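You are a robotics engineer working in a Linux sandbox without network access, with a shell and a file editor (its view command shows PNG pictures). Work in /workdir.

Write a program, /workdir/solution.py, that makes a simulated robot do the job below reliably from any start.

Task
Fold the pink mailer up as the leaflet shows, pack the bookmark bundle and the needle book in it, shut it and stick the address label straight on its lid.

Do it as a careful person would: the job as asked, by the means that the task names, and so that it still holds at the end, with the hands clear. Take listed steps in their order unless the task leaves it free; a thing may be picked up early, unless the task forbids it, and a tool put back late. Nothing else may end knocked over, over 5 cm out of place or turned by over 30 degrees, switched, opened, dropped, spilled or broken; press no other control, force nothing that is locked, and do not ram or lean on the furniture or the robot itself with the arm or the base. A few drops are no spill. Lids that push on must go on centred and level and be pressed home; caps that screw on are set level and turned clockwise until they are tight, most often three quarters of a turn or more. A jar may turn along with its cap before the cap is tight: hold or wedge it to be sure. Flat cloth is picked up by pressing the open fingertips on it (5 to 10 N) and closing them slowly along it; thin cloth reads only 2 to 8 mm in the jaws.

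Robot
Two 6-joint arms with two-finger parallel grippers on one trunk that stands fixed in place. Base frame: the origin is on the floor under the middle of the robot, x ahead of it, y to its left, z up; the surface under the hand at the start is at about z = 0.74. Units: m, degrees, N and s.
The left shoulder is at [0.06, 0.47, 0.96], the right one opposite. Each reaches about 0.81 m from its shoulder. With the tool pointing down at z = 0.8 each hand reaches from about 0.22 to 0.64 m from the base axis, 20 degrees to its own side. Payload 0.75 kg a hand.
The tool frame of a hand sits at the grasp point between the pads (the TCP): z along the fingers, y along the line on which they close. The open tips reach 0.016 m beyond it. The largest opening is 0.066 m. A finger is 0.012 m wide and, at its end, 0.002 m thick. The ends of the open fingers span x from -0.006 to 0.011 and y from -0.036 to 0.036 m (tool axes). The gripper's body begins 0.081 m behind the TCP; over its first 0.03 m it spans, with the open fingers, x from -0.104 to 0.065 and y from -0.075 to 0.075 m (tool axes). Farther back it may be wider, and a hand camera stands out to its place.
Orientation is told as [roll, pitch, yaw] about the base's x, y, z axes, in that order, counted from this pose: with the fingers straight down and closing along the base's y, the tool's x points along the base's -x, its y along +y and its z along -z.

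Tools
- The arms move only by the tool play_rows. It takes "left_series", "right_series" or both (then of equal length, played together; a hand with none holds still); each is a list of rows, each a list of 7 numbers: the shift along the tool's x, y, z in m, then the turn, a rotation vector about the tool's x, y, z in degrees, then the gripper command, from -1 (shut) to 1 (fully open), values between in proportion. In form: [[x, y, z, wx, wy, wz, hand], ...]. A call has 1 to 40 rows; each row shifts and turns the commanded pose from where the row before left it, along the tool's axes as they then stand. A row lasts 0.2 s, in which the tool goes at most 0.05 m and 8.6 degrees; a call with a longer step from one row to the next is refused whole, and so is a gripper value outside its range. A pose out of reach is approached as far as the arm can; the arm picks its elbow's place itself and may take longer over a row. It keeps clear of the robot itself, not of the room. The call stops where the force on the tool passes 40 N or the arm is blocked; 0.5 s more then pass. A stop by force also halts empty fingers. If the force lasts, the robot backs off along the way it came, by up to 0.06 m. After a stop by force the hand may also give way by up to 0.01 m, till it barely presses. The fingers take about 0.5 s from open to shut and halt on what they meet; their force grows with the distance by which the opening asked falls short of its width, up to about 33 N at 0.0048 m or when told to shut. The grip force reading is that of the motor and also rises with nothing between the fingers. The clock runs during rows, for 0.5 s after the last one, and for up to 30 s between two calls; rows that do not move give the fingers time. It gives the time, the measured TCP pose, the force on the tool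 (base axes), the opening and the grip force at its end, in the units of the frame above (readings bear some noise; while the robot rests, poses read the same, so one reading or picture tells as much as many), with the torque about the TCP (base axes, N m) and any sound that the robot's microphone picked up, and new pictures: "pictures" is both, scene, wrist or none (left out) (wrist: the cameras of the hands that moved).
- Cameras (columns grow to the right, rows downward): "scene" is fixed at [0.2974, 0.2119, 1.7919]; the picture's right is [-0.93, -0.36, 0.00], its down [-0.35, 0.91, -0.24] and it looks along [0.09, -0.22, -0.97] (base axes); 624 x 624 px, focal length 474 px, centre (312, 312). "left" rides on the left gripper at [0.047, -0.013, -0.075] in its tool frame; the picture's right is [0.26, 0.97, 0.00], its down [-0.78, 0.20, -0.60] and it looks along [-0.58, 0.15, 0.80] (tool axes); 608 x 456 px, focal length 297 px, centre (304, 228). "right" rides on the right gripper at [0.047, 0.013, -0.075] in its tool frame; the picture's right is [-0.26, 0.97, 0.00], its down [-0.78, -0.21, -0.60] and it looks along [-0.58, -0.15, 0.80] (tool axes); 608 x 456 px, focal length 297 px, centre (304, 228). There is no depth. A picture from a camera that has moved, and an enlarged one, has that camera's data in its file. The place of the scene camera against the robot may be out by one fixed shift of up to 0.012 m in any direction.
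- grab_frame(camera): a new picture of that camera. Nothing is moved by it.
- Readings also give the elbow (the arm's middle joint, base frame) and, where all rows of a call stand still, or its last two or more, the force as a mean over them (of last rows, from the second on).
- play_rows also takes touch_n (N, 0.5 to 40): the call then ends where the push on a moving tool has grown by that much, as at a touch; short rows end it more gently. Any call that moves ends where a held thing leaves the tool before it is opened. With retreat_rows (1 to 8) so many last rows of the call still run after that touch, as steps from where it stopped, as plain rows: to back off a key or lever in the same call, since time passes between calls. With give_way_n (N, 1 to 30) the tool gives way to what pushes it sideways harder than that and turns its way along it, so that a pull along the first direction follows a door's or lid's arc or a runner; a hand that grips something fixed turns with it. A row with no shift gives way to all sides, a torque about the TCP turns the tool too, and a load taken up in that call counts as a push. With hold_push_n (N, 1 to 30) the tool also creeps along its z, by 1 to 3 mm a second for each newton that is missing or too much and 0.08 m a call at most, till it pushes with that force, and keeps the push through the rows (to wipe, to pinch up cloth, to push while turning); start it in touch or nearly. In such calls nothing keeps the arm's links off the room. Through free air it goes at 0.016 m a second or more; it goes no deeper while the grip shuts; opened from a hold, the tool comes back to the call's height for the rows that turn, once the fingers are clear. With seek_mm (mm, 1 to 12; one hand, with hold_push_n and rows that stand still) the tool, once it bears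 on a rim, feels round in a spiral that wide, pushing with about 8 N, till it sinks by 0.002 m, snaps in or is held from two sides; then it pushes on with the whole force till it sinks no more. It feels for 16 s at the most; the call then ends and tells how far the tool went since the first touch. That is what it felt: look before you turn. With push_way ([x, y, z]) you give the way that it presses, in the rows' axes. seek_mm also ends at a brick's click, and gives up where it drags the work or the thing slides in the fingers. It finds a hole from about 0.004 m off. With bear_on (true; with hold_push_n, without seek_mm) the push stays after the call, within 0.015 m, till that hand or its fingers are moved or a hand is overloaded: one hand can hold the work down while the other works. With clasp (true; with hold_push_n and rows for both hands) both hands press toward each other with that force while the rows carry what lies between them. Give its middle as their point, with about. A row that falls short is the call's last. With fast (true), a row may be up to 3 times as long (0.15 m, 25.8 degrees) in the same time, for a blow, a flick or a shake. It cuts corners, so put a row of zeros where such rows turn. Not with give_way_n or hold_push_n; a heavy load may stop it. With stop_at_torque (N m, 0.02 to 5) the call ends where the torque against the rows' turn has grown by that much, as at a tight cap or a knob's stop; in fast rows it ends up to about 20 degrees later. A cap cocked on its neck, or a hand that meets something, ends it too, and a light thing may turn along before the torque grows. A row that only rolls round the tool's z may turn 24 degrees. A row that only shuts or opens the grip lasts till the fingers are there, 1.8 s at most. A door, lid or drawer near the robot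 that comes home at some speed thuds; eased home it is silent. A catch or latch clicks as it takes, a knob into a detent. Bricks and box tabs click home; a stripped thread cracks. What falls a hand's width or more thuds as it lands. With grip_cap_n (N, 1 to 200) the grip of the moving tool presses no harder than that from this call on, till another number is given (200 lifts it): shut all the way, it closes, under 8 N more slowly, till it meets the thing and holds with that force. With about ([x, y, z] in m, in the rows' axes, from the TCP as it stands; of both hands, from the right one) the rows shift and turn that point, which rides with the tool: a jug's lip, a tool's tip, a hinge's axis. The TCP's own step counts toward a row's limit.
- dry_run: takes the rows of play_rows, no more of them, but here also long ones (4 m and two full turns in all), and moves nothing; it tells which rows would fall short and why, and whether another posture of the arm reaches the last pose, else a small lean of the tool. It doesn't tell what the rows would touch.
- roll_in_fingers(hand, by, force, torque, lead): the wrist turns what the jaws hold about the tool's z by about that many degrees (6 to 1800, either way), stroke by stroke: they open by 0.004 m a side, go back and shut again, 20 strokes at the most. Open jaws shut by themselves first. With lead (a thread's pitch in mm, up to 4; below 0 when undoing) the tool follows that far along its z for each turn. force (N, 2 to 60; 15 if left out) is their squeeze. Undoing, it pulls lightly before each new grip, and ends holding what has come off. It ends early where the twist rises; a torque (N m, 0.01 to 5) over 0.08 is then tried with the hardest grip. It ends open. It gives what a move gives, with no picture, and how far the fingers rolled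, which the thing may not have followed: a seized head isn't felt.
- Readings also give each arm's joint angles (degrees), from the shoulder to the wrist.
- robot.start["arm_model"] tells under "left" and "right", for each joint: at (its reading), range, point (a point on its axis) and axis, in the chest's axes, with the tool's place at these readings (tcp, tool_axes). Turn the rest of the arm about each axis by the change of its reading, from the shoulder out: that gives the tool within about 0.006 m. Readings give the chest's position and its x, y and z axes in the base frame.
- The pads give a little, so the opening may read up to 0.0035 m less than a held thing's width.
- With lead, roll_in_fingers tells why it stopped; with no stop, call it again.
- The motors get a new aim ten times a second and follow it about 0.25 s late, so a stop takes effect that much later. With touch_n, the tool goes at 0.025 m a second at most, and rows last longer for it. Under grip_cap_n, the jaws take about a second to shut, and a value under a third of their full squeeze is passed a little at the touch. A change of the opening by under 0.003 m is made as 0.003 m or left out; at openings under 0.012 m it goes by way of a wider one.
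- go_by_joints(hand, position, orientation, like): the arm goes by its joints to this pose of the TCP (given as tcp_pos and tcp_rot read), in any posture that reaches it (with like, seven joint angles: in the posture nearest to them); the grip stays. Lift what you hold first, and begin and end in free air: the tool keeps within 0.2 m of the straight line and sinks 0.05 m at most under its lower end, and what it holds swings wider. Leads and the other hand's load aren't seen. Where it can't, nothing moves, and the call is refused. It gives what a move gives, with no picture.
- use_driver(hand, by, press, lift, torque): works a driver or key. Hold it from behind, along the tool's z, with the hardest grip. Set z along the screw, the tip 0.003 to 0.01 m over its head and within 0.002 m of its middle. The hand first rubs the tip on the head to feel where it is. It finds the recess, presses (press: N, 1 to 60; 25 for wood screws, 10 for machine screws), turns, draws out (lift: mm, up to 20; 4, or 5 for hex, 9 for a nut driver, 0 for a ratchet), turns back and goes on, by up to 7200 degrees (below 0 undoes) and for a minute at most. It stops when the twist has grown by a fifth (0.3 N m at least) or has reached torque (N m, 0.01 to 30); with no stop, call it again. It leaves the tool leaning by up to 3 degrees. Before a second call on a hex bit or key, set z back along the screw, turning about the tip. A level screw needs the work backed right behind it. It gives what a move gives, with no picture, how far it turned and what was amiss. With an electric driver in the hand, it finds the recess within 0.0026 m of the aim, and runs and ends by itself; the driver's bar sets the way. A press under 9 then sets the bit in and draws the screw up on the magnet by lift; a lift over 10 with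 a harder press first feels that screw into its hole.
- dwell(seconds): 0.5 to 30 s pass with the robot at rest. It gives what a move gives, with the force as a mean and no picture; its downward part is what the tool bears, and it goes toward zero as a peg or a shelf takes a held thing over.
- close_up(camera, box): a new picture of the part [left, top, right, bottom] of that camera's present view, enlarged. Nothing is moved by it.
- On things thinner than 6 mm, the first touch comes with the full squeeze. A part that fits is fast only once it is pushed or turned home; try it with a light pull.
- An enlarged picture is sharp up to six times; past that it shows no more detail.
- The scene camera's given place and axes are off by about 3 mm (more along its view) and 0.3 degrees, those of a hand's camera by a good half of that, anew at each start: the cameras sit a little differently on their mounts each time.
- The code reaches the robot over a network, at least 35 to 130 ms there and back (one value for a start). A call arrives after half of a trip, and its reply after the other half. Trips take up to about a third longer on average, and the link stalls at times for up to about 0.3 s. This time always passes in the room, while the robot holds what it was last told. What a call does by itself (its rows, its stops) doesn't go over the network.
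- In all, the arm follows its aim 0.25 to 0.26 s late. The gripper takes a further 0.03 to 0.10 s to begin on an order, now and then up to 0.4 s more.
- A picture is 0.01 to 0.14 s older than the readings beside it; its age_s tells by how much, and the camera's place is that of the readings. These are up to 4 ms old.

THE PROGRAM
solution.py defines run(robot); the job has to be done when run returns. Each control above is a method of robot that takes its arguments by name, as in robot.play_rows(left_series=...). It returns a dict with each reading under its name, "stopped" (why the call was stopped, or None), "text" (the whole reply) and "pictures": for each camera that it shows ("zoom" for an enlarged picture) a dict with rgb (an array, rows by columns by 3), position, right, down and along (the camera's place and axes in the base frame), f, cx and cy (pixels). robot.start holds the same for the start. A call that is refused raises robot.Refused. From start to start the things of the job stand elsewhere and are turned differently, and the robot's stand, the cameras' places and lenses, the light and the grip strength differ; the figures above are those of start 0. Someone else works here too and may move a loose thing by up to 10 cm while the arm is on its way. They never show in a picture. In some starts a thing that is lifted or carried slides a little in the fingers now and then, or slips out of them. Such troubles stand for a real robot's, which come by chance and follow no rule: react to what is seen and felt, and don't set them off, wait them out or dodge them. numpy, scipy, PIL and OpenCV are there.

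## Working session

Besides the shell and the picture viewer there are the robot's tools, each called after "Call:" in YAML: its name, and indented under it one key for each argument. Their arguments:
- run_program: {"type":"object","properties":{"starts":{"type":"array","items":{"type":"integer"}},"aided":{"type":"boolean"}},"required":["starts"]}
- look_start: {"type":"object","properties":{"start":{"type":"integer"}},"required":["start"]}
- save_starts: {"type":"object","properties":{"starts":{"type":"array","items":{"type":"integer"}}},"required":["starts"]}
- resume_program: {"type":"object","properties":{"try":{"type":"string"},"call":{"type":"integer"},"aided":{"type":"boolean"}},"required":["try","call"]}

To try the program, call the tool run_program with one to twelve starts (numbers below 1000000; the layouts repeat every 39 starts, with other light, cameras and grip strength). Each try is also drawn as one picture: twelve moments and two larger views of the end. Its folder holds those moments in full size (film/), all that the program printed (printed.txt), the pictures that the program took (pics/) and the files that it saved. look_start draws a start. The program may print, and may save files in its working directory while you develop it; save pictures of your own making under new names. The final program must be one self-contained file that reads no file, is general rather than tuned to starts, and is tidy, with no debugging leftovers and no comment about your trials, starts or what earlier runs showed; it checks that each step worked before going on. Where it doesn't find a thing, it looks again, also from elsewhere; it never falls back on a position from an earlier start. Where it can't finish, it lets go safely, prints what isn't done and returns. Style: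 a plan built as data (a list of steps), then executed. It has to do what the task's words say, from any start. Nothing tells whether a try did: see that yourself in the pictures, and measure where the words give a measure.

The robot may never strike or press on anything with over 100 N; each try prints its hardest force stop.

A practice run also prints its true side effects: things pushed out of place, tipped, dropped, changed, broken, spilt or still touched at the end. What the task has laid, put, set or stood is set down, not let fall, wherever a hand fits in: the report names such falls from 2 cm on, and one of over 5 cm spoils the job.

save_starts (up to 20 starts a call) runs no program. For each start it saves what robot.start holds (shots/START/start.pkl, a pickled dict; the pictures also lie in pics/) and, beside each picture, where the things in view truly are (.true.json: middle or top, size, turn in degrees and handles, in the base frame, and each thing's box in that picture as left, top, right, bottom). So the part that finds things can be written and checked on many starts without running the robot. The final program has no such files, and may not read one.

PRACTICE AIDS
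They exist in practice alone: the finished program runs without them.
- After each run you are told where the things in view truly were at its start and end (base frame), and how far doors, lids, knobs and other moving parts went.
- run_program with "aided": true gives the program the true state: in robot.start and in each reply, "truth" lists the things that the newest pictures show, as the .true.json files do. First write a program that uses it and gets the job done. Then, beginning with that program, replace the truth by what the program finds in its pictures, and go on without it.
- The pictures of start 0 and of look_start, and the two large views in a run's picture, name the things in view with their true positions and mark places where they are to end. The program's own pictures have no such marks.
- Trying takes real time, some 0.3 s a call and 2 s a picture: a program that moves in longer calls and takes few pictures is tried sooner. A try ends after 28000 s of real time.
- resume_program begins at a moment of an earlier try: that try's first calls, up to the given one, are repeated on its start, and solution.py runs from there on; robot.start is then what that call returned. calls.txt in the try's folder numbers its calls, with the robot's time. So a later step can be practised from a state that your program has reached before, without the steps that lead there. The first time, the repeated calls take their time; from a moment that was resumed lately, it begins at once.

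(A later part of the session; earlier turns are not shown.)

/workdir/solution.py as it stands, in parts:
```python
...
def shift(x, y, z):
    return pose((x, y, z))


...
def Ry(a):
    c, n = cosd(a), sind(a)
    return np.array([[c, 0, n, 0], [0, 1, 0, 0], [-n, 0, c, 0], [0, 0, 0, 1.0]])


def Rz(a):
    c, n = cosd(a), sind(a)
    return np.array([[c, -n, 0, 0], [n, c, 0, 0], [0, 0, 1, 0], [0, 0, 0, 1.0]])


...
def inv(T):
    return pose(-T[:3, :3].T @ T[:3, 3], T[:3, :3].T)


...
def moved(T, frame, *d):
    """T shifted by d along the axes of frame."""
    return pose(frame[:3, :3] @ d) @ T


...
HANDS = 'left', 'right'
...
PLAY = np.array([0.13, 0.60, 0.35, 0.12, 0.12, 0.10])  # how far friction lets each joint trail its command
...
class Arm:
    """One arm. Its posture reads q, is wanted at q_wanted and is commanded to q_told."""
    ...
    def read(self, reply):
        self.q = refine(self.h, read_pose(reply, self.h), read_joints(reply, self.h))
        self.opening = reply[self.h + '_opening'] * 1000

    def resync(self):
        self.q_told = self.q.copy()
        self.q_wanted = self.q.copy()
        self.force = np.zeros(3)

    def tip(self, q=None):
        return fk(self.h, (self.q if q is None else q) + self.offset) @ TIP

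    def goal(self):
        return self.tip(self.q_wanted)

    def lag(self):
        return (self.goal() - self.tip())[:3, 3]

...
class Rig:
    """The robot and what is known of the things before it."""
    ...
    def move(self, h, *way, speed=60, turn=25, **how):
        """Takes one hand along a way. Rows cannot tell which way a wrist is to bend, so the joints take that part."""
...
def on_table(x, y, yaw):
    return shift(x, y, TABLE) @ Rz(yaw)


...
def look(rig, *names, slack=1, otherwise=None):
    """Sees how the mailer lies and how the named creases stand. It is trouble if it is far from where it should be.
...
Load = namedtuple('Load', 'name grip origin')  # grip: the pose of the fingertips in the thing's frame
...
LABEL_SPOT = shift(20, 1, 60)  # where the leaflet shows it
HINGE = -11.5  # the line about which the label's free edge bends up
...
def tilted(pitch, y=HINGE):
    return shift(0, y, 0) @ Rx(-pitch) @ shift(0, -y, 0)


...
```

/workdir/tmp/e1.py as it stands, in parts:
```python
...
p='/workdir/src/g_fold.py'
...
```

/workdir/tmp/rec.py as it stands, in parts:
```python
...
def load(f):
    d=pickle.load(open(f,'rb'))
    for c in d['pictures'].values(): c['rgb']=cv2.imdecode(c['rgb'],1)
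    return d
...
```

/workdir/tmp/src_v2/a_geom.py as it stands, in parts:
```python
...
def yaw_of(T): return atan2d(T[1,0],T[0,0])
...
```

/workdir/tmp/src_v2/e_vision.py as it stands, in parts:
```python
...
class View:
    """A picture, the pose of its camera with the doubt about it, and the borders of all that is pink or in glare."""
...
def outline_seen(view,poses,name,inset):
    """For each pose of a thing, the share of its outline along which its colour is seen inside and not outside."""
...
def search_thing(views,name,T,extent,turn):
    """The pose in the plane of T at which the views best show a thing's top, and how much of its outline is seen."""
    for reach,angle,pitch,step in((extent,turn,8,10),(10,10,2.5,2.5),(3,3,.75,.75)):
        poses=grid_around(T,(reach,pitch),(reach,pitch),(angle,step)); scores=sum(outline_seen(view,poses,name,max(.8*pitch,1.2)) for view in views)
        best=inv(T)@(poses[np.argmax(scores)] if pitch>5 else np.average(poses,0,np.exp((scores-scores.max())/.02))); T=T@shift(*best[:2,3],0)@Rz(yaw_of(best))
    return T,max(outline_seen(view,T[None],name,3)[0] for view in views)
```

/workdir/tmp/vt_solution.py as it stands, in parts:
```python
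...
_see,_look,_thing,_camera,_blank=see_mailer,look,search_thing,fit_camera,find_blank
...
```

```bash
cd /workdir && cat src/i_plan.py && cat build.py && cat src/ee_find.py
```

```text
## The job
Step=namedtuple('Step','name do check arguments',defaults=((),))
def side_steps(h):
    return [Step(f'fold the {h} front ear in',fold_ear,ear_is_in,(h,'front')),Step(f'fold the {h} back ear in',fold_ear,ear_is_in,(h,'back')),
            Step(f'raise the {h} side',raise_side,side_is_raised,(h,)),Step(f'roll the {h} side in and lock it',lock_side,side_is_locked,(h,))]
PLAN=[Step('find the things',survey,is_surveyed),Step('raise the back wall',raise_back,lambda rig:wall_is_raised(rig,'back')),Step('stand the back wall up',stand_back,lambda rig:wall_stands(rig,'back')),
 Step('raise the front wall',raise_front,lambda rig:wall_is_raised(rig,'front')),Step('stand the front wall up',stand_front,lambda rig:wall_stands(rig,'front')),
 *side_steps('left'),*side_steps('right'),Step('bend the tuck flap',fold_tuck,tuck_is_bent),
 Step('fold the right wing in',fold_wing,wing_is_in,('right',)),Step('fold the left wing in',fold_wing,wing_is_in,('left',)),Step('set the mailer out for packing',set_out,is_set_out),
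 Step('pack the bookmark bundle',pack,is_packed,('bookmark bundle',)),Step('pack the needle book',pack,is_packed,('needle book',)),Step('shut the lid',shut,is_shut),
 Step('peel the label off its feeder',peel_label,label_is_held),Step('lay the label on the lid',lay_label,label_is_laid),Step('let go of the label',leave_label,label_is_on),Step('rub the label down',rub_label,label_is_on),Step('take the hands away',stand_clear,is_clear)]
TRIES=6
def attempt(rig,action,*arguments):
    """What the action returns; if it runs into trouble, the hands draw back and that is None."""
    try: return action(rig,*arguments)
    except Trouble as trouble:
        print(f'Trouble: {trouble}.'); dev('TROUBLE',trouble); withdraw(rig)
def carry_out(rig,step):
    """Repeats a step till its check finds it done."""
    for _ in range(TRIES):
        attempt(rig,step.do,*step.arguments)
        if attempt(rig,step.check,*step.arguments): return True
        dev('NOT DONE',step.name)
    return False
def give_up(rig):
    """Sets down what the hands hold and takes them away."""
    withdraw(rig)
    if rig.arm['right'].carries: attempt(rig,leave_label)
    attempt(rig,stand_clear)
def run(robot):
    rig=Rig(robot)
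    for number,step in enumerate(PLAN):
        if not carry_out(rig,step):
            give_up(rig); print('Not done: '+'; '.join(later.name for later in PLAN[number:-1])+'.')
            return
        print(f'Done: {step.name}.')
"""python3 build.py [truth] [quiet] [resume=RUN:STEP] [stop=N] [tries=N] [extra=file] -> dev version of solution.py"""
import sys,glob,pickle,os
o=dict(a.split('=') if '=' in a else (a,1) for a in sys.argv[1:])
s=''.join(open(f).read() for f in sorted(glob.glob('/workdir/src/[a-h]*_*.py')))
if 'truth' in o: s+=open('/workdir/dev/truth.py').read()
if 'extra' in o: s+=open(o['extra']).read()
s+=open('/workdir/src/i_plan.py').read()+open('/workdir/dev/hook.py').read()
if 'truth' not in o and os.path.exists('/workdir/dev/spy.py'): s+=open('/workdir/dev/spy.py').read()
if 'after' in o: s+=open(o['after']).read()
R=None
if 'resume' in o:
    run,step=o['resume'].split(':'); run=os.path.basename(glob.glob(f"/workdir/runs/{int(run.split(chr(46))[0]):03d}_start"+(run.split(chr(46))[1] if chr(46) in run else "*"))[0]); R=(run,int(step))
    print('resume',run,'call',pickle.load(open('/workdir/runs/%s/step%02d.pkl'%R,'rb'))['rig']['n'])
s+=f"RESUME={R}; STOP={o.get('stop',99)}; VERBOSE={'quiet' not in o}; TRIES={o.get('tries','TRIES')}; AIDED=False\n"
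compile(s,'solution.py','exec'); open(o.get('out','/workdir/solution.py'),'w').write(s)
## Finding things
Item=namedtuple('Item','size floor')
ITEMS={'bookmark bundle':Item((132,46,16),3),'needle book':Item((76,52,16),19)}
TRAY_FLOOR=TABLE+5
FEEDER_TOP=TABLE+75.3
WORK_AREA=on_table(350,30,-90)
def peer(rig,h,frame,distance=230,tilts=(20,35,5)):
    """A view from above of the place at frame, for which this free hand is taken there."""
    other=rig.arm[OTHER[h]]; busy=cKDTree(np.vstack([arm_points(other.h,other.q+other.offset,other.opening),at(rig.mailer,card_points(rig.folds))])); above=shift(*frame[:3,3])@Rz(-90)
    poses=[stand(above,SIDE[h],(0,0,0),tilt,azimuth,roll)@shift(0,0,-distance)@Ry(30)@shift(-45,0,91) for tilt in tilts for azimuth in(0,-60,60,-120) for roll in(0,90,-90,180)]
    rating,T=first_good(poses,lambda T:ease(rig,h,[T],busy)[0],24); dev('peer',h,round(rating))
    if rating<5: raise Trouble(f'the {h} hand has no room to look from')
    let_go(rig,h); travel(rig,h,T,ease(rig,h,[T])[1],66); rig.settle(h)
    return view_from(rig,h)
def is_sure(fit,names):
    doubt=dict(zip(['tilt','x','y','yaw',*NAMED[1:]],np.sqrt(np.diag(fit.covariance))))
    return is_clean(fit) and max(doubt['x'],doubt['y'],2*doubt['yaw'],*[doubt[name]/2.5 for name in names])<2
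def look(rig,*names,slack=1,otherwise=None):
    """Sees how the mailer lies and how the named creases stand. It is trouble if it is far from where it should be.

    otherwise gives the angles that the creases would have if the last move had failed.
    """
    expected=rig.mailer; pivot=sum(90*SIDE[h] for h in HANDS if rig.arm[h].holds=='wall'); guesses=[rig.folds]+([{**rig.folds,**otherwise}] if otherwise else [])
    def see(M):
        fits=[see_mailer(views,M,folds,names,slack,pivot) for folds in guesses]; return max(fits,key=lambda fit:worth(fit)+6*(fit is fits[0]))
    hands=[h for h in HANDS if not rig.arm[h].carries]; views=take_views(rig,at(expected,card_points(rig.folds)),hands); fit=see(expected)
    for h in HANDS:
        if not is_sure(fit,names) and is_parked(rig,h):
            dev('unsure',round(fit.explained),round(fit.stray)); views.append(peer(rig,h,fit.mailer,320)); park(rig,h); fit=see(fit.mailer)
    if fit.explained<60: raise Trouble('the mailer is not to be seen')
    doubts=zip(NAMED[1:],np.sqrt(np.diag(fit.covariance))[4:]); loose=loose_creases(rig.folds); rig.mailer=on_table(*fit.mailer[:2,3],yaw_of(fit.mailer))
    rig.folds.update({name:fit.folds[name] for name,doubt in doubts if name in names or doubt<2 and name in loose})
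    for h,view,camera in zip(hands,views[1:],fit.cameras[1:]):
        if is_clean(fit) and not rig.arm[h].force.any(): rig.arm[h].correct(camera@inv(view.T))
    length,angle=apart(expected,rig.mailer)
    if length>15*slack or angle>8*slack: raise Trouble('the mailer has moved')
def find(rig,name,h,plane,extent,turn=90):
    """Searches a plane for a thing, from where the cameras are and then from above several places."""
    views=take_views(rig,around(plane,extent),[h])
    for place in(None,*around(plane,extent/3)):
        if place is not None: views=[*views[:2],peer(rig,h,shift(*place),330)]
        T,seen=search_thing(views,name,plane,extent,turn); dev('find',name,round(seen,2))
        if seen>.45: return T
    raise Trouble(f'the {name} is not to be seen')
Sighting=namedtuple('Sighting','q mounted camera weight')
SURVEY_POSES=[((130,20,120),10,0,0),((110,-30,110),35,25,10),((120,60,130),25,10,70),((140,0,100),20,20,-35)]
def sight_blank(rig):
    """For each hand, where the flat blank shows its camera to be in several postures."""
    M=rig.mailer; middle=on_table(np.clip(M[0,3],320,380),M[1,3],-90); sightings={h:[] for h in HANDS}
    for point,roll,pitch,yaw in SURVEY_POSES:
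        poses={h:pose(at(middle,np.multiply(point,(sg,1,1))),(Rx(sg*roll)@Ry(pitch)@Rz(sg*yaw))[:3,:3]@DOWN) for h,sg in SIDE.items()}
        rig.play({h:arm.plan([Grip(66,1),Swing(arm.solve(poses[h],bend=1))],60,25) for h,arm in rig.arm.items()},wait=3,free=True)
        for h,arm in rig.arm.items():
            view=view_from(rig,h); fit=fit_camera(view,M,rig.folds,(12,4),30); dev('sight',h,round(fit.explained),round(fit.stray))
            weight=np.linalg.cholesky(np.linalg.inv(fit.covariance[-6:,-6:]+np.diag(np.repeat([.5,.09],3))**2)).T
            if is_clean(fit) and fit.explained>250: sightings[h].append(Sighting(arm.q,inv(fk(h,arm.q+arm.offset))@view.T@inv(arm.mount),fit.cameras[0],weight))
    if min(map(len,sightings.values()))<3: raise Trouble('a hand did not get enough views of the blank')
    return sightings
def fit_camera(view,M,folds,doubt,start):
    view.doubt=np.repeat(doubt,3); return fit_mailer([view],M,folds,np.full(len(NAMED)+2,.01),start)
def calibrate(rig,sightings):
    """Finds how far the joints' readings and the cameras' mounts are off, together with the true place of the blank."""
    doubt=np.r_[np.tile([.4,.4,.5,1,1,4,1.5,1.5,1.5,.17,.17,.17],2),12,12,2]; seen_at=rig.mailer
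    def blank(x): return seen_at@shift(*x[24:26],0)@Rz(x[26])
    def misses(x):
        for h,own in zip(HANDS,x[:24].reshape(2,12)):
            for q,mounted,camera,weight in sightings[h]:
                T=seen_at@inv(blank(x))@fk(h,q+own[:6])@mounted@twist(own[6:]); yield from weight@np.r_[T[:3,3]-camera[:3,3],rotvec(T[:3,:3]@camera[:3,:3].T)]
    best=least_squares(lambda x:np.r_[list(misses(x)),x/doubt],np.zeros(27),x_scale=doubt); dev('calibrated',round(best.cost),best.x[[5,17,24,25,26]].round(1))
    if best.cost>150: raise Trouble('the views of the blank do not agree')
    for arm,own in zip(rig.arm.values(),best.x[:24].reshape(2,12)): arm.offset=arm.usual_offset=own[:6]; arm.mount=twist(own[6:])
    rig.mailer=blank(best.x)
def find_blank(rig,views):
    fit=fit_mailer(views,search_mailer(views,WORK_AREA,rig.folds,240,56),rig.folds,[20,20,10]+[.01]*(len(NAMED)-1),20); dev('blank',round(fit.explained),round(fit.stray))
    if fit.explained>300: return fit.mailer
def survey(rig):
    """Finds the blank, calibrates the arms and the cameras by it, and finds the feeder and the tray."""
    scenes=take_views(rig,around(WORK_AREA,300),()); stand_clear(rig); scenes+=take_views(rig,around(WORK_AREA,300),()); blank=find_blank(rig,scenes)
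    if blank is None: blank=find_blank(rig,[peer(rig,'left',WORK_AREA,380)]); park(rig,'left')
    if blank is None: raise Trouble('the blank is not to be seen')
    rig.mailer=blank; calibrate(rig,sight_blank(rig)); stand_clear(rig)
    rig.scene_pose=max((fit_camera(view,rig.mailer,rig.folds,(8,.4),25) for view in scenes),key=worth).cameras[0]
    tray=find(rig,'tray','left',shift(400,360,TABLE+13),200); rig.things['tray']=(up(tray,-3),np.array([85,115,11])); find_label(rig)
    rig.far_end=max(575,at(rig.mailer,card_points(rig.folds))[:,0].max()+10)
def is_surveyed(rig):
    """The calibration holds only if the blank has stayed where it was."""
    before=rig.mailer; look(rig,slack=.5); return len(rig.things)==2 and apart(before,rig.mailer)[0]<4
def find_label(rig):
    label=find(rig,'feeder','right',shift(400,-330,FEEDER_TOP)@Rz(-90),220,70); rig.things['feeder']=(label@shift(0,36,-37),np.array([60,71,38]))
    return label
def find_item(rig,name):
    """The pose of a thing's top, which is a little lower if it is not in the tray."""
    top=find(rig,name,'left',shift(400,300,TRAY_FLOOR+ITEMS[name].size[2]),280); in_tray=box_room(rig.things['tray'],top[None,:3,3])<5
    return top if in_tray else up(top,TABLE-TRAY_FLOOR)
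def look_again(rig,h,name,T,enough=.35):
    """Where a thing is now that the hand is about to take."""
    now,seen=search_thing([view_from(rig,h)],name,T,32,20); length,angle=apart(T,now); dev('again',name,round(seen,2),round(length),round(angle))
    if seen<enough or length>25 or angle>15: raise Trouble(f'the {name} has moved')
    return now
```

```bash
cd /workdir && cat > tmp/exp2.py <<'EOF'
import sys
body=open('/workdir/tmp/final_v2.py').read()
open('/workdir/solution.py','w').write(body+f'''
import pickle
def run(robot):
    d=pickle.load(open('/workdir/runs/108_start174/step21.pkl','rb')); rig=Rig.__new__(Rig); rig.__dict__.update(d['rig']); rig.robot=robot; rig.arm={{}}
    for h in HANDS:
        a=rig.arm[h]=Arm.__new__(Arm); a.__dict__.update(d['arm'][h]); a.read(robot.start); a.resync(); a.q_told=a.q+PLAY*a.heading
    a=rig.arm['right']; a.carries=Load('label',None,None); rig.mailer=on_table(362,35,-80.3); look(rig); M=rig.mailer
    def tell(tag):
        r=robot.grab_frame(camera='left'); t={{x['name']:x for x in r['truth']}}; L,B=t['address label'],t['pink mailer'] if 'pink mailer' in t else dict(centre=[.367,.039,.741],yaw=-80)
        print(tag,'tip',(inv(M)@a.tip())[:3,3].round(1),'lag',a.lag().round(1),'label',(Rz(-B['yaw'])[:3,:3]@(np.array(L['centre'])-B['centre'])*1000).round(1),'yaw',round(L['yaw']-B['yaw'],1),'tilt',L.get('tilt'),'open',round(a.opening,1))
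    tell('hover'); T=a.goal(); end=moved(T,M,0,-10.88,-49.9); S=M@LABEL_SPOT
    grip=inv(S@tilted(40))@end
    def P(pitch,y,z=0,dy=0,roll=0): return S@shift(0,dy,z)@tilted(pitch,y)@shift(30,0,0)@Ry(roll)@shift(-30,0,0)@grip
    def go(tag,*way,speed=20,**k): rig.move('right',*way,speed=speed,wait=2,**k); tell(tag)
'''+''.join('    '+l+'\n' for l in sys.stdin.read().splitlines()))
EOF
python3 tmp/exp2.py <<'EOF'
go('20',P(40,35,20),free=True)
go('end',P(40,35),P(40,HINGE))
for z in(-3,-6,-9,0): go(str(z),P(40,HINGE,z))
EOF
python3 - <<'EOF'
import json,glob
print(open(glob.glob('/workdir/runs/112_start174/printed.txt')[0]).read())
EOF
```

```text
hover tip [ 52.6  -7.  115.5] label [ 22.9   9.2 103. ] yaw -5.0 tilt 48
(30, 49.9) tip [ 54.9  10.2 114.1] label [ 24.9  26.1 102. ] yaw -5.0 tilt 49
(27, 40) tip [ 55.8   7.6 105.2] label [26.5 23.8 93. ] yaw -5.0 tilt 49
(22, 35) tip [55.5  2.8 98.7] label [26.  20.8 88. ] yaw -6.0 tilt 46
(16, 29) tip [54.1 -3.5 91.7] label [25.3 16.9 86. ] yaw -8.0 tilt 43
(10, 22) tip [55.4 -8.2 86.5] label [26.8 13.6 84. ] yaw -11.0 tilt 43
(5, 14) tip [ 55.4 -13.   79.5] label [28.   9.3 81. ] yaw -13.0 tilt 42
(2, 7) tip [ 54.7 -13.8  78.2] label [28.   9.3 83. ] yaw -16.0 tilt 43
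(0, 0) tip [ 55.  -18.3  66. ] label [25.3 -0.4 68. ] yaw 0.0 tilt 2
```

Call:
resume_program:
  try: "107_start174"
  call: 825
  aided: true

```text
start 174: the program ran to its end; ended at 1142 s after 15 calls; force stops 0; side effects: order label is still touched; picture: runs/113_start174/film.png
truly, at the start (base frame, m): pink mailer middle [0.384, -0.012, 0.741], turned -114.0 degrees; bookmark bundle middle [0.578, 0.332, 0.753], turned -114.0 degrees; pink mailer inside top [0.388, -0.013, 0.743], turned -114.0 degrees; needle book middle [0.484, 0.378, 0.753], turned -120.0 degrees; address label middle [0.388, -0.38, 0.815], turned -71.0 degrees; pink mailer left inner wall middle [0.459, 0.158, 0.741], turned to -0.0 degrees (shut 90.0, open 0.0); pink mailer left wall top middle [0.446, 0.129, 0.741], turned to -0.0 degrees (shut 90.0, open 0.0); pink mailer left front ear middle [0.356, 0.121, 0.741], turned to -0.0 degrees (shut 90.0, open 0.0); pink mailer left outer wall middle [0.433, 0.098, 0.741], turned to -0.0 degrees (shut 90.0, open 0.0); pink mailer right front ear middle [0.267, -0.08, 0.741], turned to -0.0 degrees (shut 90.0, open 0.0); pink mailer left back ear middle [0.501, 0.057, 0.741], turned to 0.0 degrees (shut 90.0, open 0.0); pink mailer right outer wall middle [0.335, -0.122, 0.741], turned to -0.0 degrees (shut 90.0, open 0.0); pink mailer right wall top middle [0.322, -0.152, 0.741], turned to -0.0 degrees (shut 90.0, open 0.0); pink mailer front wall middle [0.31, 0.021, 0.741], turned to 0.0 degrees (shut 90.0, open 0.0); white order tray middle [0.529, 0.356, 0.746], turned -116.0 degrees; pink mailer right inner wall middle [0.309, -0.181, 0.741], turned to -0.0 degrees (shut 90.0, open 0.0)
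truly, at the end (base frame, m): pink mailer middle [0.367, 0.04, 0.741], turned -80.0 degrees; address label middle [0.371, 0.015, 0.806], turned -81.0 degrees; pink mailer right wall top middle [0.382, -0.046, 0.8], turned to 90.9 degrees (shut 90.0, open 0.0); pink mailer right lid wing middle [0.381, -0.037, 0.777], turned to 92.9 degrees (shut 90.0, open 0.0); pink mailer right inner wall middle [0.381, -0.043, 0.772], turned to 88.4 degrees (shut 90.0, open 0.0); pink mailer lid middle [0.367, 0.04, 0.798], turned to 91.5 degrees (shut 90.0, open 0.0); pink mailer right outer wall middle [0.382, -0.05, 0.771], turned to 89.5 degrees (shut 90.0, open 0.0); pink mailer tuck flap middle [0.318, 0.032, 0.77], turned to 88.1 degrees (shut 90.0, open 0.0); pink mailer front wall middle [0.315, 0.031, 0.771], turned to 89.3 degrees (shut 90.0, open 0.0); pink mailer back wall middle [0.417, 0.049, 0.771], turned to 91.2 degrees (shut 90.0, open 0.0); pink mailer left lid wing middle [0.355, 0.117, 0.777], turned to 94.9 degrees (shut 90.0, open 0.0); pink mailer left wall top middle [0.352, 0.127, 0.8], turned to 93.2 degrees (shut 90.0, open 0.0); pink mailer left inner wall middle [0.352, 0.123, 0.771], turned to 86.1 degrees (shut 90.0, open 0.0); pink mailer left front ear middle [0.323, 0.121, 0.77], turned to 89.4 degrees (shut 90.0, open 0.0); pink mailer left outer wall middle [0.351, 0.13, 0.771], turned to 89.5 degrees (shut 90.0, open 0.0); label feeder middle [0.435, -0.364, 0.777], turned -70.0 degrees
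truly, parts that move: pink mailer left inner wall turns from 90 (shut) to 0 (open) degrees: -0 at the start, -0 to 86.1 on the way, 86.1 at the end; pink mailer left wall top turns from 90 (shut) to 0 (open) degrees: -0 at the start, -0 to 93.2 on the way, 93.2 at the end; pink mailer left front ear turns from 90 (shut) to 0 (open) degrees: -0 at the start, -0 to 89.4 on the way, 89.4 at the end; pink mailer left outer wall turns from 90 (shut) to 0 (open) degrees: -0 at the start, -0 to 89.5 on the way, 89.5 at the end; pink mailer right front ear turns from 90 (shut) to 0 (open) degrees: -0 at the start, -0 to -0 on the way, -0 at the end; pink mailer left back ear turns from 90 (shut) to 0 (open) degrees: 0 at the start, 0 to 0 on the way, 0 at the end; pink mailer right outer wall turns from 90 (shut) to 0 (open) degrees: -0 at the start, -0 to 89.5 on the way, 89.5 at the end; pink mailer right wall top turns from 90 (shut) to 0 (open) degrees: -0 at the start, -0 to 90.9 on the way, 90.9 at the end
hover tip [ 52.6  -7.  115.5] lag [0. 0. 0.] label [ 22.9   9.2 103. ] yaw -5.0 tilt 48 open 0.0
20 tip [ 53.   -7.4 114.7] lag [0.3 0.5 0.8] label [ 22.8   8.2 103. ] yaw -5.0 tilt 48 open 0.0
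end tip [ 55.2 -18.2  66.2] lag [-0.2  2.6 -0.6] label [24.3 -0.2 68. ] yaw 0.0 tilt 3 open 0.0
-3 tip [ 54.9 -18.   63.7] lag [-0.3  2.3 -1.2] label [25.3 -0.4 66. ] yaw -1.0 tilt 3 open 0.0
-6 tip [ 53.3 -17.4  63.6] lag [-0.6  0.6 -4. ] label [26.3 -0.6 65. ] yaw -1.0 tilt 3 open 0.0
-9 tip [ 52.9 -17.2  63.5] lag [-0.8  0.2 -6.9] label [25.3 -0.4 65. ] yaw -1.0 tilt 3 open 0.0
0 tip [ 54.6 -19.   63.8] lag [0.8 2.1 1.8] label [25.3 -0.4 65. ] yaw -1.0 tilt 3 open 0.0
```

```bash
cd /workdir && grep -n "def search_thing" -A32 src/e_vision.py; grep -n "def outline\|def thing_\|THINGS\|OUTLINES" src/*.py | head; cat dev/spy.py dev/hook.py; ls runs/108_start181 runs/099_start*/ | head -120
```

```text
179:def search_thing(views,name,T,extent,turn):
180-    """The pose in the plane of T at which the views best show a thing's top, and how much of its outline is seen."""
181-    for reach,angle,pitch,step in((extent,turn,8,10),(10,10,2.5,2.5),(3,3,.75,.75)):
182-        poses=grid_around(T,(reach,pitch),(reach,pitch),(angle,step)); scores=sum(outline_seen(view,poses,name,max(.8*pitch,1.2)) for view in views)
183-        best=inv(T)@(poses[np.argmax(scores)] if pitch>5 else np.average(poses,0,np.exp((scores-scores.max())/.02))); T=T@shift(*best[:2,3],0)@Rz(yaw_of(best))
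184-    return T,max(outline_seen(view,T[None],name,3)[0] for view in views)
src/a_geom.py:52:def outline(polygon,step):
src/e_vision.py:170:def outline_seen(view,poses,name,inset):
# ---------------------------------------------------------------- dev: records what vision saw and compares it with the truth
_view_init=View.__init__
def _view_init2(s,picture,T,doubt): _view_init(s,picture,T,doubt); s.picture=picture
View.__init__=_view_init2
def keep(kind,views,**k):
    rig=RIG
    if rig is None or rig.robot is None: return
    rig.kept=getattr(rig,'kept',0)+1
    pickle.dump(dict(kind=kind,step=rig.step,n=rig.n,truth=dict(rig.fresh),views=[(dict(v.picture,rgb=cv2.imencode('.png',v.picture['rgb'],[cv2.IMWRITE_PNG_COMPRESSION,1])[1]),v.T,v.doubt) for v in views],**k),open(f'rec_{rig.n:04d}_{kind}.pkl','wb'))
_see,_look,_thing,_camera,_blank=see_mailer,look,search_thing,fit_camera,find_blank
def see_mailer(views,M,folds,names,slack,pivot=0):
    keep('look',views,args=(M,dict(folds),names,slack,pivot)); fit=_see(views,M,folds,names,slack,pivot); rig=RIG
    if rig is None or rig.robot is None: return fit
    t=rig.fresh; f=true_folds(t); sg=np.sqrt(np.diag(fit.covariance))
    err='err'+diff(true_mailer(t),fit.mailer) if 'pink mailer' in t else ''
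    dev('look',diff(M,fit.mailer),err,f'{fit.explained:.0f}/{fit.stray:.0f}',*[f'{ab(n)}={fit.folds[n]:.0f}/{f.get(n,999):.0f}(e{folds[n]:.0f},s{s:.0f})' for n,s in zip(NAMED[1:],sg[4:]) if n in names or abs(f.get(n,fit.folds[n])-fit.folds[n])>12 or abs(fit.folds[n]-folds[n])>12])
    return fit
def search_thing(views,name,T,extent,turn):
    keep('thing',views,args=(name,T,extent,turn)); F,seen=_thing(views,name,T,extent,turn)
    if RIG is None or RIG.robot is None: return F,seen
    x=RIG.fresh.get({'label':'address label','feeder':'address label','tray':'white order tray'}.get(name,name))
    if x: dev('thing',name,'err'+diff(true_pose(x),F),'z%.0f'%(x['centre'][2]*1000),x.get('tilt',''))
    return F,seen
def fit_camera(view,M,folds,doubt,start):
    keep(f'cal{getattr(RIG,"kept",0)}',[view],args=(M,dict(folds),doubt,start)); return _camera(view,M,folds,doubt,start)
# ---------------------------------------------------------------- dev: logging, truth, recording, resume
import pickle,time,os
FAKE=False; RIG=None; LOG=None
NAMES={'front':'front wall','back':'back wall','lid':'lid','tuck':'tuck flap'}
for s_,n_ in(('R','right'),('L','left')):
    for a_,b_ in(('front ear','front ear'),('back ear','back ear'),('outer','outer wall'),('top','wall top'),('inner','inner wall'),('wing','lid wing')): NAMES[s_+' '+a_]=n_+' '+b_
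_init,_call=Rig.__init__,Rig.call
def _init2(s,robot):
    global RIG; RIG=s; s.n=0; s.t=0; s.truth={}; s.fresh={}; s.step=''; _init(s,robot); s.truth={x['name']:x for x in robot.start.get('truth',[])}
def _call2(s,name,**k):
    s.n+=1; r=_call(s,name,**k); s.t=r.get('time_s',s.t)
    if name in('play_rows','dwell','go_by_joints'): s.fresh={}; s.last=r
    if r.get('pictures'): t={x['name']:x for x in r.get('truth',[])}; s.truth.update(t); s.fresh.update(t)
    if r.get('stopped'): dev('stop:',r['stopped'][:90])
    for l in r.get('text','').split('\n'):
        if 'heard' in l: dev(l[:80])
        elif l and name in('play_rows','go_by_joints','dwell') and not l.startswith(('left_','right_','chest','time_s','stopped','stops so')) and 'joints allow' not in l: dev('NOTE',len(k.get('left_series',k.get('right_series',[]))),l[:200])
    return r
Rig.__init__,Rig.call=_init2,_call2
def ab(n): return ''.join(w[0] for w in n.split()).upper() if ' ' in n else n
def get_truth(rig,names):
    for cam in('scene','left','right'):
        if AIDED and not FAKE and not all(n in rig.fresh for n in names): rig.call('grab_frame',camera=cam)
    return rig.fresh if not FAKE else rig.truth
def true_folds(t): return {n:t['pink mailer '+v]['now'] for n,v in NAMES.items() if 'pink mailer '+v in t}
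def true_pose(x): return shift(*np.array(x['centre'])*1000)@Rz(x['yaw'])
def true_mailer(t): x=t['pink mailer']; return on_table(x['centre'][0]*1000,x['centre'][1]*1000,x['yaw'])
def diff(A,B): D=inv(A)@B; return '(%.1f,%.1f,%.1f)'%(D[0,3],D[1,3],yaw_of(D))
def dev(*a,when=True,angles=None,force=None):
    global LOG
    if not when: return
    rig=RIG; line=' '.join(map(str,a))
    if angles and AIDED and VERBOSE and not FAKE:
        names=[angles] if isinstance(angles,str) else angles; f=true_folds(get_truth(rig,['pink mailer '+NAMES[n] for n in names]))
        line+=' '+' '.join(f'{ab(n)}={f[n]:.0f}' for n in names if n in f)
    if force and not FAKE:
        R=rig.mailer[:3,:3].T; line+=' lag%s F%s'%((R@rig.arm[force].lag()).round().astype(int),(R@rig.last[force+'_contact_force']).round().astype(int))
    if FAKE: return rig.robot.note(line)
    LOG=LOG or open('log.txt','w'); LOG.write(f'{rig.n} {rig.t:.0f} {line}\n'); LOG.flush()
def state_of(rig): return dict(rig={n:v for n,v in rig.__dict__.items() if n not in('robot','arm')},arm={h:dict(a.__dict__) for h,a in rig.arm.items()})
def plain(x):
    if isinstance(x,Load): return ('Load',*x)
    return {k:plain(v) for k,v in x.items()} if isinstance(x,dict) else x
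def restore(robot,d):
    global RIG
    rig=RIG=Rig.__new__(Rig); rig.locked=set(); rig.__dict__.update(d['rig']); rig.robot=robot; rig.arm={}
    for h in HANDS:
        a=rig.arm[h]=Arm.__new__(Arm); a.__dict__.update(d['arm'][h])
        a.usual_offset=getattr(a,'usual_offset',a.offset)
        if a.carries: a.carries=Load(*a.carries[1:])
    return rig
def packed(c): return dict(c,rgb=cv2.imencode('.png',c['rgb'])[1])
def record(rig,kind,pictures,**k):
    if FAKE: return
    d=state_of(rig); d['rig']=dict(d['rig'],scene=dict(rig.scene,rgb=None),last=None)
    pickle.dump(plain(dict(d,kind=kind,pictures={n:packed(c) for n,c in pictures.items()},**k)),open(f'rec_{rig.n:04d}_{kind}.pkl','wb'))
def run(robot):
    global AIDED
    AIDED='truth' in robot.start; first=0
    if RESUME: rig=restore(robot,pickle.load(open('/workdir/runs/%s/step%02d.pkl'%RESUME,'rb'))); first=RESUME[1]
    else: rig=Rig(robot)
    t0=time.time()
    for number,step in list(enumerate(PLAN))[first:STOP]:
        rig.step=step.name; dev('==',number,step.name)
        if not FAKE: pickle.dump(plain(state_of(rig)),open('step%02d.pkl'%number,'wb'))
        if not carry_out(rig,step): print('FAILED',number,step.name); break
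    else:
        if not FAKE: pickle.dump(plain(state_of(rig)),open('step%02d.pkl'%(number+1),'wb'))
    dev('== end')
    if not FAKE: print('calls',rig.n,'sim',round(rig.t),'real',round(time.time()-t0))
runs/099_start102/:
calls.txt
film
film.png
log.txt
pics
printed.txt
rec_0006_cal0.pkl
rec_0007_cal1.pkl
rec_0009_cal2.pkl
rec_0010_cal3.pkl
rec_0012_cal4.pkl
rec_0013_cal5.pkl
rec_0015_cal6.pkl
rec_0016_cal7.pkl
rec_0018_cal8.pkl
rec_0018_cal9.pkl
rec_0020_thing.pkl
rec_0022_thing.pkl
rec_0025_look.pkl
rec_0028_look.pkl
rec_0031_look.pkl
rec_0037_look.pkl
rec_0044_look.pkl
rec_0051_look.pkl
rec_0058_look.pkl
rec_0066_look.pkl
rec_0074_look.pkl
rec_0078_look.pkl
rec_0093_look.pkl
rec_0097_look.pkl
rec_0100_look.pkl
rec_0103_look.pkl
rec_0110_look.pkl
rec_0114_look.pkl
rec_0123_look.pkl
rec_0142_look.pkl
rec_0146_look.pkl
rec_0149_look.pkl
rec_0160_look.pkl
rec_0168_look.pkl
rec_0175_look.pkl
rec_0179_look.pkl
rec_0184_look.pkl
rec_0192_look.pkl
rec_0202_look.pkl
rec_0206_look.pkl
rec_0220_look.pkl
rec_0226_look.pkl
rec_0232_look.pkl
rec_0241_look.pkl
rec_0245_look.pkl
rec_0249_look.pkl
rec_0254_look.pkl
rec_0260_look.pkl
rec_0264_look.pkl
rec_0267_look.pkl
rec_0270_look.pkl
rec_0281_look.pkl
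rec_0288_look.pkl
rec_0295_look.pkl
rec_0301_look.pkl
rec_0305_look.pkl
rec_0313_look.pkl
rec_0321_look.pkl
rec_0324_look.pkl
rec_0330_look.pkl
rec_0338_look.pkl
rec_0341_look.pkl
rec_0351_look.pkl
rec_0355_look.pkl
rec_0360_look.pkl
rec_0368_look.pkl
rec_0373_look.pkl
rec_0378_look.pkl
rec_0383_look.pkl
rec_0401_look.pkl
rec_0407_look.pkl
rec_0413_look.pkl
rec_0416_look.pkl
rec_0419_look.pkl
rec_0426_look.pkl
rec_0434_look.pkl
rec_0441_look.pkl
rec_0449_look.pkl
rec_0452_look.pkl
rec_0455_look.pkl
rec_0461_look.pkl
rec_0469_look.pkl
rec_0472_look.pkl
rec_0478_look.pkl
rec_0486_look.pkl
rec_0489_look.pkl
rec_0494_look.pkl
rec_0499_look.pkl
rec_0502_look.pkl
rec_0508_look.pkl
rec_0513_look.pkl
rec_0529_look.pkl
rec_0534_look.pkl
rec_0537_look.pkl
rec_0543_look.pkl
rec_0549_look.pkl
rec_0555_look.pkl
rec_0574_look.pkl
rec_0580_look.pkl
rec_0586_look.pkl
rec_0589_look.pkl
rec_0592_look.pkl
rec_0600_look.pkl
rec_0612_look.pkl
rec_0615_look.pkl
rec_0618_look.pkl
rec_0624_look.pkl
rec_0632_look.pkl
rec_0646_look.pkl
rec_0659_look.pkl
rec_0662_look.pkl
rec_0665_look.pkl
rec_0673_look.pkl
```

```bash
cd /workdir && sed -n 150,178p src/e_vision.py; cat > tmp/hov.py <<'EOF'
import sys,glob,pickle,cv2,numpy as np,os
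sys.path.insert(0,'/workdir/tmp'); from final_v2 import *
np.set_printoptions(precision=1,suppress=True)
def load(f):
    d=pickle.load(open(f,'rb')); d['V']=[View(dict(p,rgb=cv2.imdecode(p['rgb'],1)),T,doubt) for p,T,doubt in d['views']]; return d
if __name__=='__main__':
  for f in sorted(glob.glob('/workdir/runs/*/rec_*_thing.pkl')):
    if int(f.split('/')[3][:3])<85: continue
    d=pickle.load(open(f,'rb')); name,T,extent,turn=d['args']
    if name!='label' or turn!=20 or extent!=24: continue
    d=load(f); x=d['truth'].get('address label',{}); print(f[14:],len(d['V']),'exp tilt %.0f'%np.degrees(np.arccos(T[2,2])),'true',x.get('tilt'))
    for dt in(4,0,-4,-8,-12,-16):
        E=T@tilted(dt); out=[]
        for name in('label','shaded label'):
            F,seen=search_thing(d['V'],name,E,24,20); D=inv(E)@F; out.append((round(seen,2),[round(float(outline_seen(v,F[None],name,1.2)[0]),2) for v in d['V']],D[:2,3].round(1),round(yaw_of(D),1)))
        print('   ',dt,max(out,key=lambda o:o[0]))
EOF
python3 tmp/hov.py 2>&1 | head -150
```

```text
    return [name for name in NAMED[1:] if 'wing' in name or not(name[:2] in locked or locked and name in('front','back'))]
def see_mailer(views,M,folds,names,slack,pivot=0):
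    """The fit next to what is expected; if that leaves borders over, the best one of wider searches."""
    def fitted(M,folds,names,start): return fit_mailer(views,M,folds,[8*slack,8*slack,4*slack]+[15 if name in names else 5 if name in loose_creases(folds) else 1.5 for name in NAMED[1:]],start,pivot)
    def refolded(fit,names,trust):
        for name in names:
            angle=search_crease(views,fit.mailer,fit.folds,name,trust)
            if abs(angle-fit.folds[name])>4 and worth(other:=fitted(fit.mailer,{**fit.folds,name:angle},names,6))>worth(fit)+2*trust: fit=other
        return fit
    fit=refolded(fitted(M,folds,names,6+4*min(slack,3)),names,4)
    if not is_clean(fit): fit=max(fit,refolded(fitted(search_mailer(views,M,folds,130,40),folds,names,12),names,4),key=worth)
    if not is_clean(fit): fit=refolded(fit,loose_creases(folds),12)
    return fit
def is_clean(fit): return fit.stray<.12*fit.explained
## Seeing the other things
Patch=namedtuple('Patch','colour size depth y',defaults=(0,0))  # the top of a block of one colour
PATCHES={'bookmark bundle':[Patch('tan',(32,46)),Patch('bright',(132,46),16)],'needle book':[Patch('purple',(76,52),16)],'tray':[Patch('not green',(170,230),13)],
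         'label':[Patch('white',(90,70))],'shaded label':[Patch('pale',(90,70))],'feeder':[Patch('white',(90,70)),Patch('dark',(120,118),75,48)]}
CORNERS=np.array([(-1,-1,0),(1,-1,0),(1,1,0),(-1,1,0)])
def around(T,distance): return at(T,distance*CORNERS)
def outline_seen(view,poses,name,inset):
    """For each pose of a thing, the share of its outline along which its colour is seen inside and not outside."""
    shares=[]
    for colour,size,depth,y in PATCHES[name]:
        points,ways=outline(CORNERS[:,:2]*size/2+[0,y],min(size)/(3 if inset>5 else 9)); inward=ways[:,::-1]*[-1,1]
        inside,outside=[[view.project(placed(poses,np.c_[points+d*inward,np.full(len(points),z)]))[0] for z in {0,-depth}] for d in(inset,-inset)]
        shown=[view.has(colour,np.array(pixels)).min(0) for pixels in(inside,outside)]
        shares.append((np.clip(1.*shown[0]-shown[1],-1,1)*view.has('any',np.array(inside+outside)).all(0)).mean(1))
    return np.mean(shares,0)
```

```bash
cd /workdir && ls runs/108_start181/*thing* ; python3 - <<'EOF'
import pickle,glob
for f in sorted(glob.glob('/workdir/runs/108_start181/rec_*_thing.pkl')):
    d=pickle.load(open(f,'rb')); print(f,d['args'][0],d['args'][2:],d['step'])
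EOF
ls -d runs/*/ | wc -l; ls runs/*/rec_*_thing.pkl | cut -d/ -f2 | sort | uniq -c; df -h /workdir | tail -1
```

```text
runs/108_start181/rec_0020_thing.pkl
runs/108_start181/rec_0022_thing.pkl
runs/108_start181/rec_0763_thing.pkl
runs/108_start181/rec_0767_thing.pkl
runs/108_start181/rec_0777_thing.pkl
runs/108_start181/rec_0782_thing.pkl
runs/108_start181/rec_0788_thing.pkl
runs/108_start181/rec_0791_thing.pkl
runs/108_start181/rec_0801_thing.pkl
runs/108_start181/rec_0806_thing.pkl
runs/108_start181/rec_0854_thing.pkl
runs/108_start181/rec_0858_thing.pkl
runs/108_start181/rec_0872_thing.pkl
runs/108_start181/rec_0884_thing.pkl
runs/108_start181/rec_0896_thing.pkl
runs/108_start181/rec_0919_thing.pkl
runs/108_start181/rec_0939_thing.pkl
/workdir/runs/108_start181/rec_0020_thing.pkl tray (200, 90) find the things
/workdir/runs/108_start181/rec_0022_thing.pkl feeder (220, 70) find the things
/workdir/runs/108_start181/rec_0763_thing.pkl bookmark bundle (280, 90) pack the bookmark bundle
/workdir/runs/108_start181/rec_0767_thing.pkl bookmark bundle (32, 20) pack the bookmark bundle
/workdir/runs/108_start181/rec_0777_thing.pkl bookmark bundle (24, 0) pack the bookmark bundle
/workdir/runs/108_start181/rec_0782_thing.pkl bookmark bundle (56, 90) pack the bookmark bundle
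/workdir/runs/108_start181/rec_0788_thing.pkl needle book (280, 90) pack the needle book
/workdir/runs/108_start181/rec_0791_thing.pkl needle book (32, 20) pack the needle book
/workdir/runs/108_start181/rec_0801_thing.pkl needle book (24, 0) pack the needle book
/workdir/runs/108_start181/rec_0806_thing.pkl needle book (56, 90) pack the needle book
/workdir/runs/108_start181/rec_0854_thing.pkl feeder (220, 70) peel the label off its feeder
/workdir/runs/108_start181/rec_0858_thing.pkl label (32, 20) peel the label off its feeder
/workdir/runs/108_start181/rec_0872_thing.pkl shaded label (24, 20) peel the label off its feeder
/workdir/runs/108_start181/rec_0884_thing.pkl shaded label (16, 10) lay the label on the lid
/workdir/runs/108_start181/rec_0896_thing.pkl shaded label (16, 10) lay the label on the lid
/workdir/runs/108_start181/rec_0919_thing.pkl shaded label (32, 30) let go of the label
/workdir/runs/108_start181/rec_0939_thing.pkl shaded label (32, 30) rub the label down
209
     15 080_start1
     18 080_start10
     15 080_start15
     15 080_start28
     15 080_start36
      2 080_start46
     16 080_start50
     18 080_start65
     15 087_start13
     15 087_start18
      2 087_start19
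     15 087_start20
     15 087_start22
      2 087_start23
     15 087_start4
     16 087_start6
     15 087_start8
     15 087_start9
     15 089_start11
     18 089_start17
     15 089_start19
     15 089_start23
     15 089_start25
     15 089_start27
     15 089_start29
     15 089_start3
     18 089_start30
     15 089_start32
     21 089_start34
     15 089_start7
      2 091_start0
     18 091_start34
     21 091_start35
     18 091_start37
     24 091_start38
     18 091_start40
     15 091_start41
     17 091_start42
     15 099_start102
     15 099_start39
     15 099_start44
     15 099_start47
     15 099_start51
     15 099_start53
     15 099_start55
     15 099_start60
     15 099_start61
     15 099_start70
     15 099_start72
     15 099_start79
     18 106_start156
     16 106_start157
     16 106_start159
     16 106_start160
     16 106_start162
     19 106_start163
     16 106_start165
     19 106_start166
     16 106_start168
     16 106_start169
     16 106_start171
     16 106_start172
     16 108_start174
     17 108_start181
     19 108_start190
/dev/vda        252G   37G   46G  45% /
```

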